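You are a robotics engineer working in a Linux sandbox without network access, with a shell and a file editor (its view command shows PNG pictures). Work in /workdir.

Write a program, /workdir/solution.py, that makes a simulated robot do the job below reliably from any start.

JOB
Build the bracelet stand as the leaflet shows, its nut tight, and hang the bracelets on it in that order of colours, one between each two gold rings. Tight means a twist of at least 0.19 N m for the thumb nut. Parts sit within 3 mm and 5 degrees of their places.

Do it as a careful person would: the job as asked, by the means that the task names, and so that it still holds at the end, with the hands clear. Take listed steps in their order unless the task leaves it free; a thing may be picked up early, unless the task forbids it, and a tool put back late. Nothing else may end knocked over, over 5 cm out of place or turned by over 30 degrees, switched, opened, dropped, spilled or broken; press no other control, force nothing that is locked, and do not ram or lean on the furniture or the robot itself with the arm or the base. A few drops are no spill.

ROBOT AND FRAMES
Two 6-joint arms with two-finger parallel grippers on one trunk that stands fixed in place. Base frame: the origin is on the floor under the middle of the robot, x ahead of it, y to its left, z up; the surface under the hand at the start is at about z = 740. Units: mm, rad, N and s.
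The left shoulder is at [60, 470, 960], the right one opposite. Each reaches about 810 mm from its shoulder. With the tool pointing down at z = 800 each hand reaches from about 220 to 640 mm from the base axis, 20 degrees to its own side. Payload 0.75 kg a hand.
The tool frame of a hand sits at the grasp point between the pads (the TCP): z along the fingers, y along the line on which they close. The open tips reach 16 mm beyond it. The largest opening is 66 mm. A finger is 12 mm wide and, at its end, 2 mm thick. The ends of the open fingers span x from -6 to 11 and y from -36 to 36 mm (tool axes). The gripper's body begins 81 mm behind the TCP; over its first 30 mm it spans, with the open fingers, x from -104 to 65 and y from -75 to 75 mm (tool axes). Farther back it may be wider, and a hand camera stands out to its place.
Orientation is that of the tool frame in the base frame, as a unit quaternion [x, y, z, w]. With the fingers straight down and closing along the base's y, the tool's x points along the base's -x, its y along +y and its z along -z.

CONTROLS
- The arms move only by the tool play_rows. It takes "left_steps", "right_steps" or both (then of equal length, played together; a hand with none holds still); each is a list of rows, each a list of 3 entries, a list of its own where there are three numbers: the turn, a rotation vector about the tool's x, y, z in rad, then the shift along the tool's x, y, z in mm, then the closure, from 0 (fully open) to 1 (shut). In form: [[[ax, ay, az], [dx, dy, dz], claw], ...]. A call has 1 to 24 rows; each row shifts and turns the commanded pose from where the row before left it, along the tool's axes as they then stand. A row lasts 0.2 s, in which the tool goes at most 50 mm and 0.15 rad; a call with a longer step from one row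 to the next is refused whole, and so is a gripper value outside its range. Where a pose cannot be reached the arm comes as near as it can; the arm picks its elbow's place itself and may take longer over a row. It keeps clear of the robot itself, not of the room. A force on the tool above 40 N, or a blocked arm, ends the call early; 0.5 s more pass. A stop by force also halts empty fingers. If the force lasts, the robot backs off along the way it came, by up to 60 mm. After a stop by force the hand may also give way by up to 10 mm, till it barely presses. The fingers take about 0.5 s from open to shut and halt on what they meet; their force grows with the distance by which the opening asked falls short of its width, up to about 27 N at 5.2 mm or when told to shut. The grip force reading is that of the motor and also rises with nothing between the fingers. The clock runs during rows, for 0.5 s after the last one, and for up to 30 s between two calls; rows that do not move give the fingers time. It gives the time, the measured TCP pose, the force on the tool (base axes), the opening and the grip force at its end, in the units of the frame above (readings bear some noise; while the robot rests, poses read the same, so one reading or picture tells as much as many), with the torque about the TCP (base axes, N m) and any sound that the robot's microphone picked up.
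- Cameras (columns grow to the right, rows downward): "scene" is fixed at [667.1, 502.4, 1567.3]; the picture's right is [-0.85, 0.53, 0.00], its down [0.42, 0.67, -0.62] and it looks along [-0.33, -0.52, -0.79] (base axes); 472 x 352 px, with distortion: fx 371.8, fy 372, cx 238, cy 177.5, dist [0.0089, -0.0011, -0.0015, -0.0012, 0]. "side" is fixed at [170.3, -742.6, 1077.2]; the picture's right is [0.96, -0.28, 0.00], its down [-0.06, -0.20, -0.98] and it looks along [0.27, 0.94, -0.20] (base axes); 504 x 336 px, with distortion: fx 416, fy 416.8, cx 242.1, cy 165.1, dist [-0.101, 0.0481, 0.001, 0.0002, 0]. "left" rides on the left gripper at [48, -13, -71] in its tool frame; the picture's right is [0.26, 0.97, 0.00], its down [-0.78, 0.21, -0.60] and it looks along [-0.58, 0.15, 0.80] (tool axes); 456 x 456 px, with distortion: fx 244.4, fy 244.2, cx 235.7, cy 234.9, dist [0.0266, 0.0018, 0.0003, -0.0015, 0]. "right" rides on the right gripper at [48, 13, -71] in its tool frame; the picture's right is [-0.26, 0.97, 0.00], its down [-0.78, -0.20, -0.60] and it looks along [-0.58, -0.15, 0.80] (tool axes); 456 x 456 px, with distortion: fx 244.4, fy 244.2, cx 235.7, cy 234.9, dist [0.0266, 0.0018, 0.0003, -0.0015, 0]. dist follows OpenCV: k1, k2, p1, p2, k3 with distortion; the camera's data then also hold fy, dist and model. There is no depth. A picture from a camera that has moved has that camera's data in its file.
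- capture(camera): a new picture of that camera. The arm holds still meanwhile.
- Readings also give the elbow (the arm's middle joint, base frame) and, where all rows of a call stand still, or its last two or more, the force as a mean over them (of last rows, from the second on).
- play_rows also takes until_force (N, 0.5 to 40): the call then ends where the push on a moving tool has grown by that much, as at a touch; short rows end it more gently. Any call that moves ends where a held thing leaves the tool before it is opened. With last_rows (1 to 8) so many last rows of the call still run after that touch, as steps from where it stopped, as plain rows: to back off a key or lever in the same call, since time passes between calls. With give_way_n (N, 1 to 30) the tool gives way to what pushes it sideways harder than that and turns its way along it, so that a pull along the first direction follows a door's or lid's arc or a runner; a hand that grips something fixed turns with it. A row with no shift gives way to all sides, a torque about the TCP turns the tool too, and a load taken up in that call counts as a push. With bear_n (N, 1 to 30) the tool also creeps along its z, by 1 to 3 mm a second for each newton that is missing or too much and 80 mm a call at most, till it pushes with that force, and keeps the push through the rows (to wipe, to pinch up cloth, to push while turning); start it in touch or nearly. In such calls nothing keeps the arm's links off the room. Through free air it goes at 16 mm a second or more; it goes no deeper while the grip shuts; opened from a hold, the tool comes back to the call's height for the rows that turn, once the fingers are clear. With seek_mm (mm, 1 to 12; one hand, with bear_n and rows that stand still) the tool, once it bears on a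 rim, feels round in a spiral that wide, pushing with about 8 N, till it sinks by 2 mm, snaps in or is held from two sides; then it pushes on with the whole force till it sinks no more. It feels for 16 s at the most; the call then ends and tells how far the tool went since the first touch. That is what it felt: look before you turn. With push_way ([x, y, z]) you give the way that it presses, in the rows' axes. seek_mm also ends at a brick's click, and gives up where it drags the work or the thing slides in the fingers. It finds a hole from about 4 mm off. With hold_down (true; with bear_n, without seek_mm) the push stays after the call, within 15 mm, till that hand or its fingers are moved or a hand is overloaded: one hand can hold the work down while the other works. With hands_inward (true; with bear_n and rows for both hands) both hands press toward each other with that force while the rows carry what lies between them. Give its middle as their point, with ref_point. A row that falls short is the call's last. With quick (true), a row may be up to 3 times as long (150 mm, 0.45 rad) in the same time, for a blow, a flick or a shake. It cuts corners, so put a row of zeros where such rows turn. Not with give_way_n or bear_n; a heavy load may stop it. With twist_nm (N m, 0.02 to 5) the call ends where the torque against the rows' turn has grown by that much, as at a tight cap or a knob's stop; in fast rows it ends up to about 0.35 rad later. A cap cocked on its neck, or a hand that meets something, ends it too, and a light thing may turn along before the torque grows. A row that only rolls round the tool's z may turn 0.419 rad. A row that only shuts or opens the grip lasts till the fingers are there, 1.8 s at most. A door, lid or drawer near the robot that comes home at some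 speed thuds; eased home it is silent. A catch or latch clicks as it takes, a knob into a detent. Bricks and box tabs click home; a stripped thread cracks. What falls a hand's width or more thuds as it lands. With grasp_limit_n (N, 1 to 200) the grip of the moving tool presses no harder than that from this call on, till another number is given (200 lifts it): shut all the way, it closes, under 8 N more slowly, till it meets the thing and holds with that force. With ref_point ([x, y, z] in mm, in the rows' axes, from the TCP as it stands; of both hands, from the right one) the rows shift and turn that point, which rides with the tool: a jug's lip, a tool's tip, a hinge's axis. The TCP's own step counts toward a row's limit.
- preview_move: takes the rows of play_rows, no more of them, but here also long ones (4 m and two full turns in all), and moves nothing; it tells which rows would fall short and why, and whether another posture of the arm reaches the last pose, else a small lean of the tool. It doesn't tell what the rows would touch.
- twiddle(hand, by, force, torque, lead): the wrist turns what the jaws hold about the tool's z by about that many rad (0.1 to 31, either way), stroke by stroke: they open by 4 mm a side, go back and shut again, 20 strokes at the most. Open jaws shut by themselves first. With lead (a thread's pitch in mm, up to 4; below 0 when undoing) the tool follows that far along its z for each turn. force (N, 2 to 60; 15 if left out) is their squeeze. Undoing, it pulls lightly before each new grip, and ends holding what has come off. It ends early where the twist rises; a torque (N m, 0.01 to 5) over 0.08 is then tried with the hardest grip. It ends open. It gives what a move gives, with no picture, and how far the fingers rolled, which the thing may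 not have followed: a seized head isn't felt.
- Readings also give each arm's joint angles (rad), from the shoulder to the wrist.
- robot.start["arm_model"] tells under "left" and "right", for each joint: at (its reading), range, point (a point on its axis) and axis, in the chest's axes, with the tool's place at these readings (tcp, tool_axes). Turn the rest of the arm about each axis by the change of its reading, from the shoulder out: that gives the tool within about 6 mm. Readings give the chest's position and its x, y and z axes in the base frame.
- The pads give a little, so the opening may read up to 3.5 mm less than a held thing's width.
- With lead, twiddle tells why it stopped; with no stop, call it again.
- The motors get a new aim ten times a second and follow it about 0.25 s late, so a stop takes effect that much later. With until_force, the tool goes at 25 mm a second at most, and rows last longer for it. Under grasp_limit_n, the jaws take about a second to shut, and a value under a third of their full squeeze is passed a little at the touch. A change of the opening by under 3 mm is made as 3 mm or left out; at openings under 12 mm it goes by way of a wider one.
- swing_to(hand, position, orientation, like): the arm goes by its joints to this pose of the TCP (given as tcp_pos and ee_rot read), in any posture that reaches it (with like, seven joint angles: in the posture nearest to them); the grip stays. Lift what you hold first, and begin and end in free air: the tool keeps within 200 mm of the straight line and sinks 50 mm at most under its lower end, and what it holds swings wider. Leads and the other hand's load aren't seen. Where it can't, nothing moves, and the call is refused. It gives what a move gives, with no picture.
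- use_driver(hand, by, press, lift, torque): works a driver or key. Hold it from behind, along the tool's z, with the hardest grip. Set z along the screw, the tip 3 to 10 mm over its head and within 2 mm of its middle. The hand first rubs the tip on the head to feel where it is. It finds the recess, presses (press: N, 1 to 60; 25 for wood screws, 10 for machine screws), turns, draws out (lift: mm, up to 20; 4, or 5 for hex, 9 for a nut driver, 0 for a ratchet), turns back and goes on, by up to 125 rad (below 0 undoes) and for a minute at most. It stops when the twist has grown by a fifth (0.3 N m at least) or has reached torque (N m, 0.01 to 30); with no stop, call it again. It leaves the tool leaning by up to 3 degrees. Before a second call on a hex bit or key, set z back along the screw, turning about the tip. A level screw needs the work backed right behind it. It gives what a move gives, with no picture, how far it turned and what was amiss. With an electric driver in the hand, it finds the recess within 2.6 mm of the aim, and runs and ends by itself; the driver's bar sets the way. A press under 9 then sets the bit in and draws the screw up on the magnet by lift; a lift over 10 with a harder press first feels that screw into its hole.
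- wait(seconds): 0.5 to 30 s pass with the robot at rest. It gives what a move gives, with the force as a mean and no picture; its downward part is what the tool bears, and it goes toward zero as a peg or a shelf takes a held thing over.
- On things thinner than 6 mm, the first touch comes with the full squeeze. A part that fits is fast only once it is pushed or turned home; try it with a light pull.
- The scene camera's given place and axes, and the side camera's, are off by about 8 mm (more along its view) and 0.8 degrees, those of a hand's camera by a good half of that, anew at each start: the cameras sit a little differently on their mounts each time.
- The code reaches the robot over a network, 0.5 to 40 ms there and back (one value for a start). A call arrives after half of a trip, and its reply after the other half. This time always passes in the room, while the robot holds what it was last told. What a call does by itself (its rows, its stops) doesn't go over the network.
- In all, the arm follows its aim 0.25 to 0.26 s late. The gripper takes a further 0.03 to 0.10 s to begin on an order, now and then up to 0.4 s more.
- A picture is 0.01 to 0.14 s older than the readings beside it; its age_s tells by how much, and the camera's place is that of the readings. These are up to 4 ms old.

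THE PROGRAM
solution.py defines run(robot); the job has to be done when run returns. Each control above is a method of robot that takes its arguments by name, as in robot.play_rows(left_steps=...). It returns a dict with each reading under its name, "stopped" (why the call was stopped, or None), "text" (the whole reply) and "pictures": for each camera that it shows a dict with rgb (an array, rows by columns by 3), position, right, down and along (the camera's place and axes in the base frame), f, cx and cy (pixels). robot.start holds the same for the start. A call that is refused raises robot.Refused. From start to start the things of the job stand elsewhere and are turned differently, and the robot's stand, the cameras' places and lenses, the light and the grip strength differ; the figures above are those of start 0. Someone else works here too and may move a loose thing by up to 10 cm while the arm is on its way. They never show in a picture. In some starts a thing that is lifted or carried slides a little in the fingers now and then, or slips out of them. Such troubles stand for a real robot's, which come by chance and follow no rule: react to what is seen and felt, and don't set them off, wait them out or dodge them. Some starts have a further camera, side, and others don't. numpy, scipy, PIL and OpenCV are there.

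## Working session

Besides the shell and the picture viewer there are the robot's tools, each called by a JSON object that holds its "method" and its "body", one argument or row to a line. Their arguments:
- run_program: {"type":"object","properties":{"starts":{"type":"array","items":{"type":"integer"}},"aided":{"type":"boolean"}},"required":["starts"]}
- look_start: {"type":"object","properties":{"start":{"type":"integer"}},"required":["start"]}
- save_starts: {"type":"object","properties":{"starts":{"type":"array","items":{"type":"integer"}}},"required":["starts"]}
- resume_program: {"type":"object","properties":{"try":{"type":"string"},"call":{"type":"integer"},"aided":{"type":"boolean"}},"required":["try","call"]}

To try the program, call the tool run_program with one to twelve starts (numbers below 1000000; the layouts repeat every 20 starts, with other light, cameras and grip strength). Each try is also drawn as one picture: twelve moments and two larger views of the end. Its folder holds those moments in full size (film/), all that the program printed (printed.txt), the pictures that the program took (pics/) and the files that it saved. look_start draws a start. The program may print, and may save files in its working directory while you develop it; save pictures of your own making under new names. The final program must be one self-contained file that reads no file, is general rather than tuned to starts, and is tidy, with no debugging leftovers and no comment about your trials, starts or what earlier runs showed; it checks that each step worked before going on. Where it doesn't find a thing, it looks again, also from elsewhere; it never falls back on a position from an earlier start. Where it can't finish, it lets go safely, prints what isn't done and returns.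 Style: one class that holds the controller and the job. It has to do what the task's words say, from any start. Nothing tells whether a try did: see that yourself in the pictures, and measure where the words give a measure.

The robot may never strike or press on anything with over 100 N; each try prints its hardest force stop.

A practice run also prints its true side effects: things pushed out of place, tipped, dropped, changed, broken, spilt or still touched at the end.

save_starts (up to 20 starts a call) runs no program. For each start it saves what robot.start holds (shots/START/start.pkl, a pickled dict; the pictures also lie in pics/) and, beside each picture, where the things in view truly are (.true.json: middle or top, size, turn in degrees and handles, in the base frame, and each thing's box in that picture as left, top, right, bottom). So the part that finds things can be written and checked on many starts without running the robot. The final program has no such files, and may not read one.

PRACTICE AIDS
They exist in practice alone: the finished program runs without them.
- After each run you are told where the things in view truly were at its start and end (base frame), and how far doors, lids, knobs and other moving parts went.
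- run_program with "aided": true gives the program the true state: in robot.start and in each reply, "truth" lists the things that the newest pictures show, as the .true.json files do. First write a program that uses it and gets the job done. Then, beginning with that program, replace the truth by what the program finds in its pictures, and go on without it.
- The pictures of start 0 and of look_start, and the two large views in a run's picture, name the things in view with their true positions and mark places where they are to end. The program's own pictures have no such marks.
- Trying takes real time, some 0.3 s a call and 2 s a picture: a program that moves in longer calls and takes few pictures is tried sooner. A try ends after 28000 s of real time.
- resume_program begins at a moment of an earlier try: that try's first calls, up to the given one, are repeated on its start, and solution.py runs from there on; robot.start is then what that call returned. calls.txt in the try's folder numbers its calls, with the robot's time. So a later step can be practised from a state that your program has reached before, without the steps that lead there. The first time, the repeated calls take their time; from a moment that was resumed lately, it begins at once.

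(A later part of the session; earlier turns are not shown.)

```bash
cd /workdir && ls && ls src dev v | head -100 && wc -l src/* && du -sh runs && python dev/final.py && awk 'length>100' solution.py | wc -l && wc -l solution.py
```

```text
all_true.txt
dev
pics
runs
shots
solution.py
src
src_030
src_034
src_035
src_039
src_040
src_046
src_049
src_054
src_058
start0
v
dev:
at3.pkl
b.sh
bev.py
carry.py
core.py
debug.py
drops.py
dry.py
dsum.py
e1.py
e2.py
e3.py
e4.py
ed.py
f1.py
f2.py
f3.py
fg.py
fg2.py
fg3.py
final.py
fit0.py
fv.py
g1.py
g2.py
g3.py
g4.py
gl.py
gs.py
hunt.py
kin.py
lagfit.py
lg.sh
me.py
mont.py
oor.py
ph.py
pk.py
pk2.py
pm.py
prep.py
pv.py
rounds.py
rp.py
rp2.py
rp3.py
rp4.py
rp5.py
rp6.py
rp7.py
t1.py
t10.py
t11.py
t12.py
t13.py
t14.py
t15.py
t16.py
t17.py
t18.py
t19.py
t2.py
t3.py
t4.py
t5.py
t6.py
t7.py
t8.py
t9.py
vis0.py
x2.py
x_all.py
x_bar.py
x_br.py
x_cap.py
x_clumsy.py
x_drop.py
x_full.py
x_go.py
x_lg.py
x_nut.py
x_post.py
x_prev.py
x_pt.py
x_r.py
x_res.py
x_roll.py
x_sl.py
x_st.py
x_sv.py
x_tight.py
x_tq.py
xlib.py
zones.py
zoom.py

src:
a_geometry.py
b_pictures.py
   535 src/a_geometry.py
   295 src/b_pictures.py
   580 src/c_core.py
   266 src/d_find.py
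   244 src/e_hands.py
   405 src/f_job.py
  2325 total
1.9G	runs
unused {'__init__', 'run', '_'}
undefined {'refusal', 'StandBuilder'}
no such attribute set()
2297 lines
0
2296 solution.py
```

```bash
cd /workdir && cp solution.py v/final_077.py && rm -rf v/src_077 && cp -r src v/src_077 && sed -n 1,560p solution.py
```

```text
"""Builds the bracelet stand and hangs the bracelets on it.

The arms are soft and their readings are off, so all fine work goes by sight: models of the parts
are fitted to the edges in the hand cameras' pictures, and a Kalman filter turns these fits into the
poses of the parts and of the hands. While one hand joins two parts, the other watches from aside.

Units are mm, rad, N and s. Yaws, pitches, headings and dips are in degrees.
"""
from contextlib import suppress
from functools import partial
from itertools import product
from operator import itemgetter
from types import SimpleNamespace

import cv2
import numpy as np
from numpy.linalg import norm
from scipy.linalg import block_diag
from scipy.ndimage import gaussian_filter1d
from scipy.optimize import linear_sum_assignment
from scipy.sparse.csgraph import dijkstra
from scipy.spatial import ConvexHull, KDTree
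from scipy.spatial.transform import Rotation

# ---------------------------------------------------------------- poses (4 x 4 matrices)

UP = np.array([0., 0., 1.])
DEG = np.pi / 180


def pose(place=(0, 0, 0), axes=np.eye(3)):
    matrix = np.eye(4)
    matrix[:3, :3], matrix[:3, 3] = axes, place
    return matrix


def cross_matrix(v):
    return np.array([[0, -v[2], v[1]], [v[2], 0, -v[0]], [-v[1], v[0], 0]])


def turn(*vector):
    """The rotation matrix of a rotation vector."""
    angle = norm(vector) + 1e-12
    k = cross_matrix(vector) / angle
    return np.eye(3) + np.sin(angle) * k + (1 - np.cos(angle)) * k @ k


def inverse(a):
    return pose(-a[:3, :3].T @ a[:3, 3], a[:3, :3].T)


def motion(vector):
    """The pose of a six-vector: a shift and a rotation vector."""
    return pose(vector[:3], turn(*vector[3:]))


def between(a, b):
    """The six-vector that leads from pose a to pose b, in the axes of a."""
    step = inverse(a) @ b
    return np.r_[step[:3, 3], Rotation.from_matrix(step[:3, :3]).as_rotvec()]


def apply(a, points):
    return np.asarray(points, float) @ a[:3, :3].T + a[:3, 3]


def adjoint(a):
    """Takes six-vectors from the axes of a pose to those in which it is given."""
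    axes = a[:3, :3]
    return np.block([[axes, cross_matrix(a[:3, 3]) @ axes], [np.zeros((3, 3)), axes]])


def raised(a, height):
    return pose(UP * height) @ a


def behind(tool, distance):
    """A tool pose drawn back along its fingers."""
    return tool @ pose(-UP * distance)


def spun(degrees):
    return pose(axes=turn(0, 0, degrees * DEG))


def yaw_of(a, axis=0):
    """The heading of an axis of a pose, in degrees."""
    return np.arctan2(a[1, axis], a[0, axis]) / DEG


def unit(v):
    return v / (norm(v, axis=-1, keepdims=True) + 1e-12)


def tool_axes(yaw, pitch, roll=0):
    """Fingers leaning from straight down by pitch, toward yaw, then rolled. In degrees."""
    return (turn(0, 0, yaw * DEG) @ turn(0, -pitch * DEG, 0) @ np.diag([-1., 1., -1.])
            @ turn(0, 0, roll * DEG))


def spread(shift, angle):
    """The covariance of a pose, from standard deviations in mm and degrees."""
    return np.diag(np.r_[np.ones(3) * shift, np.ones(3) * angle * DEG] ** 2)


# ---------------------------------------------------------------- the arms

HANDS = ('left', 'right')
SIDE = {'left': 1, 'right': -1}
OTHER = {'left': 'right', 'right': 'left'}
SHOULDER = {hand: np.array([60., 470. * SIDE[hand], 960.]) for hand in HANDS}
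JOINT_SIGNS = {'left': np.array([-1, 1, 1, -1, 1, -1]), 'right': np.ones(6)}
JOINT_LOW = np.array([-3.0, -1.78, 0.06, -3.0, 0.12, -3.0])
JOINT_HIGH = np.array([3.0, 1.21, 3.05, 3.0, 2.17, 3.0])
UPPER_ARM = np.array([60., 0., 300.])
FOREARM = 300.
WRIST_TO_TCP = 199.8
EASY_STRETCH = 596.  # beyond it the arm is so straight that it follows its aim poorly
WIDEST = 66.
PINCH = np.array([4., 0., 15.])  # where the fingertips meet, in the tool's axes


def chain(hand, q):
    """The tool's pose at the joint angles q, each joint's axis, and a point on each axis."""
    waist = turn(0, 0, q[0])
    upper, lower = waist @ turn(0, q[1], 0), waist @ turn(0, q[1] + q[2], 0)
    rolled = lower @ turn(0, 0, q[3])
    tool = rolled @ turn(0, q[4], 0) @ turn(0, 0, q[5])
    elbow = SHOULDER[hand] + upper @ UPPER_ARM
    wrist = elbow + lower[:, 2] * FOREARM
    axes = np.array([UP, waist[:, 1], waist[:, 1], lower[:, 2], rolled[:, 1], tool[:, 2]])
    points = np.array([SHOULDER[hand], SHOULDER[hand], elbow, wrist, wrist, wrist])
    return pose(wrist + tool[:, 2] * WRIST_TO_TCP, tool), axes, points


def screws(hand, q):
    """The twist in the base frame that each joint gives, as columns."""
    _, axes, points = chain(hand, q)
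    return np.c_[np.cross(points, axes), axes].T


def stretch(hand, tool):
    """How far the wrist is from the shoulder."""
    return norm(apply(tool, [0, 0, -WRIST_TO_TCP]) - SHOULDER[hand])


def joint_angles(hand, tool):
    """The joint angles for a tool pose, or None. The wrist always bends the same way, because the
    arm cannot be led through the posture in which it is straight."""
    wrist = apply(tool, [0, 0, -WRIST_TO_TCP]) - SHOULDER[hand]
    span, upper = norm(wrist), norm(UPPER_ARM)
    if not 150 < span < 603:
        return None
    waist, lean = np.arctan2(wrist[1], wrist[0]), np.arccos(wrist[2] / span)
    shoulder = (lean - np.arccos((upper ** 2 + span ** 2 - FOREARM ** 2) / (2 * upper * span))
                - np.arctan2(UPPER_ARM[0], UPPER_ARM[2]))
    forearm = lean + np.arccos((FOREARM ** 2 + span ** 2 - upper ** 2) / (2 * FOREARM * span))
    rest = (turn(0, 0, waist) @ turn(0, forearm, 0)).T @ tool[:3, :3]
    q = np.array([waist, shoulder, forearm - shoulder, np.arctan2(rest[1, 2], rest[0, 2]),
                  np.arccos(np.clip(rest[2, 2], -1, 1)), np.arctan2(rest[2, 1], -rest[2, 0])])
    return q if np.all((JOINT_LOW < q) & (q < JOINT_HIGH)) else None


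def spare_angle(q):
    """How far the joints keep from their limits."""
    return np.minimum(q - JOINT_LOW, JOINT_HIGH - q).min()


def reaching(hand, tool):
    """Joint angles that bring the fingertips to their place in a tool pose. Where the arm is a
    little too short for it, the tool leans."""
    for _ in range(3):
        wrist = -PINCH - WRIST_TO_TCP * UP
        lever = np.cross(wrist, unit(apply(inverse(tool), SHOULDER[hand]) - PINCH - wrist))
        angle = np.clip((stretch(hand, tool) - 602) / (norm(lever) + 1), 0, 3 * DEG)
        tool = tool @ pose(PINCH, turn(*unit(lever) * angle)) @ pose(-PINCH)
    q = joint_angles(hand, tool)
    if q is None:
        raise RuntimeError('a place is out of reach')
    return q


def weight_torques(hand, q):
    """About what the arm's own weight asks of each joint (N m)."""
    tool, axes, points = chain(hand, q)
    shoulder, elbow, wrist = points[1:4]
    links = ((0.8, 0.3 * shoulder + 0.7 * elbow, 2), (0.75, 0.45 * elbow + 0.55 * wrist, 3),
             (0.95, apply(tool, [-12, 0, -125]), 6))
    torques = np.zeros(6)
    for mass, centre, joints in links:
        lever = centre - points[:joints]
        torques[:joints] += 9.81e-3 * mass * (lever[:, 0] * axes[:joints, 1]
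                                              - lever[:, 1] * axes[:joints, 0])
    return torques


# ---------------------------------------------------------------- shapes

PLANES = 14
BEAD_RADIUS, RING_RADIUS, BEADS = 4.8, 32.7, 20


def corners(x, y, z):
    """The corners of a box. Each extent is a pair of limits or a half width."""
    return np.array(list(product(*[e if np.ndim(e) else (-e, e) for e in (x, y, z)])), float)


def box_edges(x, y, z, bottom=True):
    c = corners(x, y, z)
    return [(c[i], c[i | bit]) for i in range(8) for bit in (1, 2, 4)
            if not i & bit and (bottom or (i | bit) & 1)]


def outline(points):
    return list(zip(points, np.roll(points, -1, axis=0)))


def rectangle(x, y, z):
    return outline(corners(x, y, (z, z))[[0, 2, 6, 4]])


def circle(radius, axis, at, count=24):
    """Points round the y (1) or z (2) axis, at a place along it."""
    angles = np.arange(count) * 2 * np.pi / count
    return np.insert(radius * np.c_[np.cos(angles), np.sin(angles)], axis, at, axis=1)


def drum(radius, axis, start, end):
    """The corners of a prism that stands for a cylinder."""
    return np.vstack([circle(radius, axis, start, 12), circle(radius, axis, end, 12)])


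def around(centre, half):
    return centre - half, centre + half


def skin(points, spacing):
    """Points on the surface of the convex hull of points."""
    found = [points]
    for triangle in points[ConvexHull(points).simplices]:
        n = int(norm(triangle - np.roll(triangle, 1, axis=0), axis=1).max() / spacing) + 1
        found.append(np.array([(i, j, n - i - j) for i in range(n + 1)
                               for j in range(n + 1 - i)]) @ triangle / n)
    found = np.vstack(found)
    return found[np.unique(np.round(found / spacing), axis=0, return_index=True)[1].tolist()
                 + list(range(len(points)))]


def shape(solids=(), edges=(), rods=(), beads=(), spacing=6):
    """A rigid thing: convex solids and beads that hide and collide, and what a camera sees of it.

    Edges are pairs of points; rods (two points and a radius) and beads show their outlines."""
    beads = np.reshape(beads, (-1, 3))
    planes = np.tile([0, 0, 0, -1e6], (len(solids) + len(beads), PLANES, 1))
    centres = [(points.min(0) + points.max(0)) / 2 for points in solids]
    for k, points in enumerate(solids):
        faces = np.unique(ConvexHull(points).equations.round(4), axis=0)
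        planes[k, :len(faces)] = faces
    radii = [norm(points - centre, axis=1).max() for points, centre in zip(solids, centres)]
    points = [skin(points, spacing) for points in solids]
    points += [beads + BEAD_RADIUS * way for way in np.r_[np.eye(3), -np.eye(3)]]
    points = np.vstack(points)
    return SimpleNamespace(planes=planes, centres=np.array(centres + list(beads)),
                           radii=np.array(radii + [BEAD_RADIUS] * len(beads)),
                           size=norm(np.ptp(points, axis=0)),
                           middle=(points.min(0) + points.max(0)) / 2,
                           points=points, edges=np.reshape(edges, (-1, 2, 3)),
                           rods=[(np.array(a), np.array(b), r) for a, b, r in rods], beads=beads)


def lookalikes(thing):
    """The turns about a shape's middle that leave its bounding box as it is."""
    extent = np.ptp(thing.points, axis=0)
    return [pose(thing.middle, axes) @ pose(-thing.middle)
            for axes in Rotation.create_group('O').as_matrix()
            if np.allclose(abs(axes) @ extent, extent, atol=1)]


# ---------------------------------------------------------------- the kit

# The board's origin is on its mat, the foot's at the mouth of its hole, the post's at its lower
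# end, and that of every other part in its middle. Foot, post and bar come in the board's holders,
# and the bracelets in the slots of its racks, where each stands on two of its beads.
TABLE = -12.
FOOT_HEIGHT, HOLE_DEPTH = 26., 20.
SHAFT_TOP, TENON_TOP, STUD_TOP = 135., 173., 185.
GOLD_RINGS = (23., 55., 87., 119.)
NUT_SEAT, HANGING = 28., -8.
RACK_X, RACK_TOP, RING_HEIGHT = -8., 28., 40.
SLOTS = [pose((RACK_X, y, RING_HEIGHT), turn(0, np.pi / BEADS, 0))
         for y in (145, 195, 245, -145, -195, -245)]
ON_BOARD = {'foot': (60, 0, FOOT_HEIGHT), 'post': (103, -210, 2), 'bar': (-105, 0, 28)}


def board_edge(x, y):
    """How far a place lies beyond the board's edge."""
    return np.maximum(abs(x) - 140, abs(y) - 290)


def resting_poses(x, y, half, yaws):
    """How a small square part may lie near a place, each way with its covariance: flat on the
    board, flat on the table, or leaning from the board's edge down to the table."""
    flat, leaning = spread((3, 5, 0.3), (0.3, 0.3, 7)), spread((1.5, 5, 0.7), (3, 3, 7))
    beyond = board_edge(x, y)
    outward = np.array([np.sign(x), 0, 0] if beyond == abs(x) - 140 else [0, np.sign(y), 0])
    edge = pose((x, y, 0) - beyond * outward, np.c_[outward, np.cross(UP, outward), UP])
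    for yaw in yaws:
        reach = half * (abs(np.cos(yaw * DEG)) + abs(np.sin(yaw * DEG)))
        ways = [(-out, 8, 0) for out in range(3, 300, 9)]
        ways += [(reach + out, 8 + TABLE, 0) for out in range(3, 300, 9)]
        ways += [(-TABLE / np.tan(tilt) - reach * np.cos(tilt) + 8 * np.sin(tilt),
                  TABLE + reach * np.sin(tilt) + 8 * np.cos(tilt), tilt)
                 for tilt in np.array([19, 25, 32, 40]) * DEG]
        for out, z, tilt in ways:
            if abs(out - beyond) < 12:
                axes, doubt = adjoint(spun(-yaw)), leaning if tilt else flat
                yield edge @ pose((out, 0, z), turn(0, tilt, 0)) @ spun(yaw), axes @ doubt @ axes.T


def board_shape():
    blocks = [(around(RACK_X, 47), around(195 * s, 70), (0, RACK_TOP)) for s in (1, -1)]
    blocks += [(around(103, 25), around(-210, 25), (0, 22))]
    blocks += [(around(-105 + 24.5 * a, 3.5), around(71 * b, 6), (0, 30))
               for a, b in product((1, -1), repeat=2)]
    edges = rectangle(138, 287.5, 0)
    edges += [edge for block in blocks for edge in box_edges(*block, bottom=False)]
    edges += [edge for slot in SLOTS
              for edge in rectangle(around(RACK_X, 39.3), around(slot[1, 3], 5.9), RACK_TOP)]
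    blocks += [(around(-105, 20), around(y, 8), (0, 7)) for y in (-71, 0, 71)]
    return shape([corners(*block) for block in blocks + [(140, 290, (TABLE, 0))]], edges,
                 spacing=40)


def bar_shape():
    bands = [s * y + side for s, y, side in product((1, -1), GOLD_RINGS[1:], (1.4, -1.4))]
    edges = box_edges(20, 17, 20) + rectangle(6.65, 6.65, 20) + rectangle(6.65, 6.65, -20)
    edges += [edge for y in bands for edge in outline(circle(20.4, 1, y, 20))]
    return shape([corners(20, 17, 20), drum(20, 1, 17, 128), drum(20, 1, -128, -17)], edges,
                 [((0, 26 * s, 0), (0, 116 * s, 0), 20) for s in (1, -1)], spacing=8)


def sleeve_shape():
    walls = [(16, (9.6, 16), 8), (16, (-16, -9.6), 8), ((9.6, 16), 16, 8), ((-16, -9.6), 16, 8)]
    return shape([corners(*wall) for wall in walls],
                 box_edges(15.6, 15.6, 7.8) + rectangle(9.6, 9.6, 7.8) + rectangle(9.6, 9.6, -7.8))


def post_shape():
    shaft, tenon = (9, 9, (0, SHAFT_TOP)), (6, 6, (SHAFT_TOP, TENON_TOP))
    edges = box_edges(*shaft) + box_edges(*tenon, bottom=False)
    edges += outline(circle(2.8, 2, STUD_TOP, 6))
    return shape([corners(*shaft), corners(*tenon), drum(3, 2, TENON_TOP, STUD_TOP)], edges,
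                 [((0, 0, TENON_TOP), (0, 0, STUD_TOP), 3)])


def nut_shape():
    rims = ((13.4, 8, 16), (13.4, -3, 16), (8.2, -8, 12), (3, 8, 8), (3, -8, 8))
    return shape([drum(13.2, 2, -3, 8), drum(8.5, 2, -8, -3)],
                 [edge for r, z, count in rims for edge in outline(circle(r, 2, z, count))],
                 [((0, 0, -3), (0, 0, 8), 13.5), ((0, 0, -8), (0, 0, -3), 8.2)])


SHAPES = {
    'board': board_shape(),
    'foot': shape([corners(50, 80, (-FOOT_HEIGHT, 0))],
                  box_edges(50, 80, (-FOOT_HEIGHT, -0.3), bottom=False) + rectangle(9.65, 9.65, 0),
                  spacing=40),
    'post': post_shape(),
    'sleeve': sleeve_shape(),
    'bar': bar_shape(),
    'nut': nut_shape(),
}

GOLDEN = ('sleeve', 'nut')

# The leaflet's order, as each bracelet's place along the bar (to the left of the post).
BAYS = {'green': -39., 'yellow': 39., 'blue': -71., 'orange': 71., 'purple': -103., 'red': 103.}
HUES = {'green': 135, 'yellow': 50, 'blue': 225, 'orange': 25, 'purple': 270, 'red': 0}
SHAPES.update(dict.fromkeys(BAYS, shape(beads=circle(RING_RADIUS, 1, 0, BEADS))))


# ---------------------------------------------------------------- holds and courses

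def pinching(place, *angles):
    """The tool pose whose fingertips meet at a place; the angles are those of tool_axes."""
    axes = tool_axes(*angles)
    return pose(place - axes @ PINCH, axes)


def hold(width, opening, cost, depth, *pinch):
    """A way to hold a part: the tool's pose in its axes, with the tips a depth beyond the pinch."""
    return SimpleNamespace(tool=pinching(*pinch) @ pose((0, 0, depth)),
                           width=width, opening=opening, cost=cost)


def spins(count):
    return [spun(360 * k / count) for k in range(count)]


def either_way_up(turns):
    return turns + [turned @ pose(axes=turn(0, np.pi, 0)) for turned in turns]


# The turns that leave each part as it is.
SYMMETRIES = {'post': spins(4), 'sleeve': either_way_up(spins(4)), 'bar': either_way_up(spins(2)),
              'nut': spins(24)}
SYMMETRIES.update(dict.fromkeys(BAYS, [pose(axes=turn(0, 2 * np.pi * k / BEADS, 0)) @ spin
                                       for k in range(BEADS) for spin in spins(2)]))

# How a part can roll between the fingers, where they hold it by its corners or its round side.
ROLLS = {'post': np.eye(6)[5], 'sleeve': np.eye(6)[5], 'bar': np.eye(6)[4]}

# The holds that cost most are for parts that have fallen over.
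HOLDS = {
    'post': [hold(25, 45, cost, 3, (0, 0, z), 45, pitch)
             for cost, z, pitch in ((3, 62, 62), (5, 62, 52), (5, 62, 72), (8, 75, 47))]
    + [hold(18, opening, 3 + (z - 62) / 10 + abs(pitch - 68) / 6 + (40 - opening) / 4, 3,
            (0, 0, z), 0, pitch)
       for z in (62, 85, 115) for pitch in (62, 75, 90, 115, 45) for opening in (40, 27)],
    'sleeve': [hold(32, opening, abs(pitch - 52) / 8 + (52 - opening) / 4, 1, (0, 0, z), 0, pitch)
               for pitch in (52, 60, 44, 72, 84, 25, 0)
               for opening, z in ((52, 1), (42, 1), (40, 4))]
    + [hold(45, opening, 4 + abs(pitch - 52) / 8 + (62 - opening) / 4, 4, (0, 0, z), 45, pitch)
       for pitch in (52, 60, 72, 84, 38) for opening, z in ((62, 2), (54, 4))]
    + [hold(6.4, 17, 2, 0, (0, 12.8 * side, 3), 0, pitch) for pitch in (0, 15) for side in (1, -1)],
    'bar': [hold(40, 62 - (pitch - 32) / 2, (pitch - 32) / 4, 6, (0, 39 * side, 0), 0, pitch, roll)
            for pitch in (32, 40, 46) for side in (1, -1) for roll in (90, -90)],
    'nut': [hold(26, opening, abs(pitch - 48) / 8 + (44 - opening) / 4, 3, (0, 0, z), 0, pitch)
            for opening, z in ((44, 3), (36, 3), (33, 5.5))
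            for pitch in (48, 56, 38, 70, 84, 29, 20, 0)]
    + [hold(26, 36, 8, 1, (0, 0, 2), 0, pitch) for pitch in (130, 150, 180)],
}
HOLDS.update(dict.fromkeys(BAYS, [hold(9.6, 30, 0, 4, (-RING_RADIUS, 0, 0), 0, 90)] + [
    hold(9.6, 24, 12, depth, (-RING_RADIUS, 0, 0), yaw, pitch)
    for yaw in (60, 90, 115) for pitch, depth in ((90, 2), (60, 0.5), (120, 0.5))]))


def heights(*levels):
    return [pose((0, 0, z)) for z in levels]


# What each part goes onto, and the poses in that thing's axes through which it gets there.
ONTO = {'post': 'foot', 'sleeve': 'post', 'bar': 'post', 'nut': 'bar', **dict.fromkeys(BAYS, 'bar')}
COURSES = {'post': heights(25, 0, -HOLE_DEPTH),
           'sleeve': heights(STUD_TOP + 30, STUD_TOP + 10, STUD_TOP - 15, SHAFT_TOP + 8,
                             110, 70, 40, HOLE_DEPTH + 8),
           'bar': heights(STUD_TOP + 45, STUD_TOP + 25, TENON_TOP + 20, 175, 162, SHAFT_TOP + 20),
           'nut': heights(65, 50, 38) + [pose((0, 0, 33)) @ spun(-yaw) for yaw in (0, 35, 70)]}
COURSES.update({name: [pose((0, y * np.sign(bay), 0)) for y in (170, 145, 116, abs(bay))]
                + [pose((0, bay, HANGING))] for name, bay in BAYS.items()})

# How far beyond the mouth of its mate a part has to be seen to count as being on it.
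ENTERED = {**dict.fromkeys(COURSES, 2), 'post': 4, 'sleeve': 4, 'bar': 4}

# For the parts that are pushed on: the pose of the course at which the two meet, what the free hand
# has to see of that, and its line of sight (its widest heading, its dip and its length).
MOUTHS = {'post': (1, corners(10, 10, (0.5, 40)), 60, 30, 140),
          'sleeve': (3, corners(16, 16, (115, 165)), 80, 10, 140),
          'bar': (2, corners(20, 17, (150, 215)), 20, 0, 150),
          'nut': (2, corners(13, 13, (22, 55)), 70, 5, 120)}


# ---------------------------------------------------------------- keeping clear

def finger_shape(sign):
    """A finger with its pad at y = 0. It lies on the side of y that the sign tells. The last four
    points belong to the window in its inner face."""
    points = np.array([(9, -0.1, 16), (9, 1.6, 16), (-1, -0.1, 16), (-1, 1.6, 16),
                       (19.1, 5.2, -35), (19.1, 24, -35), (-19.2, 4.9, -35), (-19.2, 24, -35),
                       (22, 7.5, -62), (22, 30, -52), (-27, 6.5, -55), (-27, 30, -55),
                       (2.3, 1.9, -4), (-8.9, 4.9, -35), (3, 1.9, -4), (9.3, 4.9, -35)])
    points[:, 1] *= sign
    knuckle = drum(9.5, 1, 5 * sign, 28 * sign) + (21, 0, -51.5)
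    carriage = corners(21, sorted((6 * sign, 29 * sign)), (-81, -55))
    edges = points[[[0, 2], [1, 5], [2, 6], [12, 13], [14, 15]]]
    return shape([points[:8], points[4:12], knuckle, carriage], edges, spacing=4)


def palm_shape(side):
    blocks = [(22, 75, (-111, -81)), ((-66, -20), 18, (-130, -81)), ((-112, -62), 23, (-135, -95)),
              (32, 32, (-225, -111)), ((20, 66), sorted((-2 * side, -27 * side)), (-92, -66))]
    return shape([corners(*block) for block in blocks], spacing=10)


FINGERS = {sign: finger_shape(sign) for sign in (1, -1)}
PALMS = {hand: palm_shape(SIDE[hand]) for hand in HANDS}
LINK = shape([drum(30, 2, 0, FOREARM)], spacing=25)

# What else there is to keep clear of. In the board's axes: the table, the wall and the neighbouring
# job, then the row of leaflets from its front on. In the base frame: the robot's own beam and mast.
SURROUNDINGS = shape([corners((-195, 600), (-1500, 620), (TABLE - 60, TABLE)),
                      corners(900, (620, 700), (-300, 900)),
                      corners((-195, 600), (-1500, -520), (TABLE, 120))], spacing=900)
LEAFLETS = shape([np.vstack([corners((0, 205), (-1500, 310), (TABLE, TABLE)),
                             corners((55, 205), (-1500, 310), (260, 260))])], spacing=900)
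TRUNK = shape([corners((-300, 170), 640, (700, 836)), corners((-200, 40), 60, (836, 1700))],
              spacing=900)


def gather(placed):
    """Joins the solids of several (shape, pose, margin) in the base frame."""
    planes = np.concatenate([thing.planes @ inverse(at) - (0, 0, 0, margin)
                             for thing, at, margin in placed])
    centres = np.concatenate([apply(at, thing.centres) for thing, at, _ in placed])
    radii = np.concatenate([thing.radii + margin for thing, _, margin in placed])
    return planes, centres, radii


def hidden(eye, points, solids):
    """Which points cannot be seen from the eye."""
    planes, centres, radii = solids
    rays, to_centres = points - eye, centres - eye
    lengths = norm(rays, axis=1)
    along = np.clip(unit(rays) @ to_centres.T, 0, lengths[:, None] - 0.3)
    miss = (to_centres ** 2).sum(1) - 2 * along * (unit(rays) @ to_centres.T) + along ** 2
    ray, solid = np.nonzero(miss < radii ** 2)
    rate = np.einsum('nkc,nc->nk', planes[solid, :, :3], rays[ray]) + 1e-12
    crossing = -(planes[solid] @ np.r_[eye, 1]) / rate
    enters = np.where(rate < 0, crossing, 0).max(1, initial=0)
    leaves = np.where(rate > 0, crossing, 1).min(1, initial=1)
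    return np.isin(np.arange(len(points)), ray[enters < leaves])


def gap(points, solids, limit=40.):
    """The least distance from the points to the solids, up to the limit."""
    planes, centres, radii = solids
    near = norm(np.clip(centres, points.min(0), points.max(0)) - centres, axis=1) < radii + limit
    planes, centres, radii = planes[near], centres[near], radii[near]
    squares = (points ** 2).sum(1)[:, None] - 2 * points @ centres.T + (centres ** 2).sum(1)
    point, solid = np.nonzero(squares < (radii + limit) ** 2)
    flat = np.einsum('nkc,nc->nk', planes[solid, :, :3], points[point]) + planes[solid, :, 3]
    ball = np.sqrt(abs(squares[point, solid])) - radii[solid]
    return np.maximum(flat.max(1), ball).min(initial=limit)


# ---------------------------------------------------------------- pictures

QUARTER_TURN = np.float32([[0, 1], [-1, 0]])


def camera_pose(picture):
    axes = np.array([picture['right'], picture['down'], picture['along']]).T
    return pose(picture['position'], Rotation.from_matrix(axes).as_matrix())


def project(picture, points):
    """The pixels of points given in the camera's axes."""
    x, y = np.moveaxis(points[..., :2] / np.maximum(points[..., 2:], 1e-3), -1, 0)
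    k1, k2, p1, p2, k3 = picture['dist']
    r2 = np.minimum(x * x + y * y, 2.5)
    scale = 1 + r2 * (k1 + r2 * (k2 + r2 * k3))
    u = x * scale + 2 * p1 * x * y + p2 * (r2 + 2 * x * x)
    v = y * scale + 2 * p2 * x * y + p1 * (r2 + 2 * y * y)
    return np.stack([picture['f'] * u + picture['cx'], picture['fy'] * v + picture['cy']], -1)


def in_view(picture, points, border=4):
    size = np.array(picture['rgb'].shape[1::-1])
    pixels = project(picture, points)
    return (points[..., 2] > 15) & np.all((pixels > border) & (pixels < size - 1 - border), -1)
```

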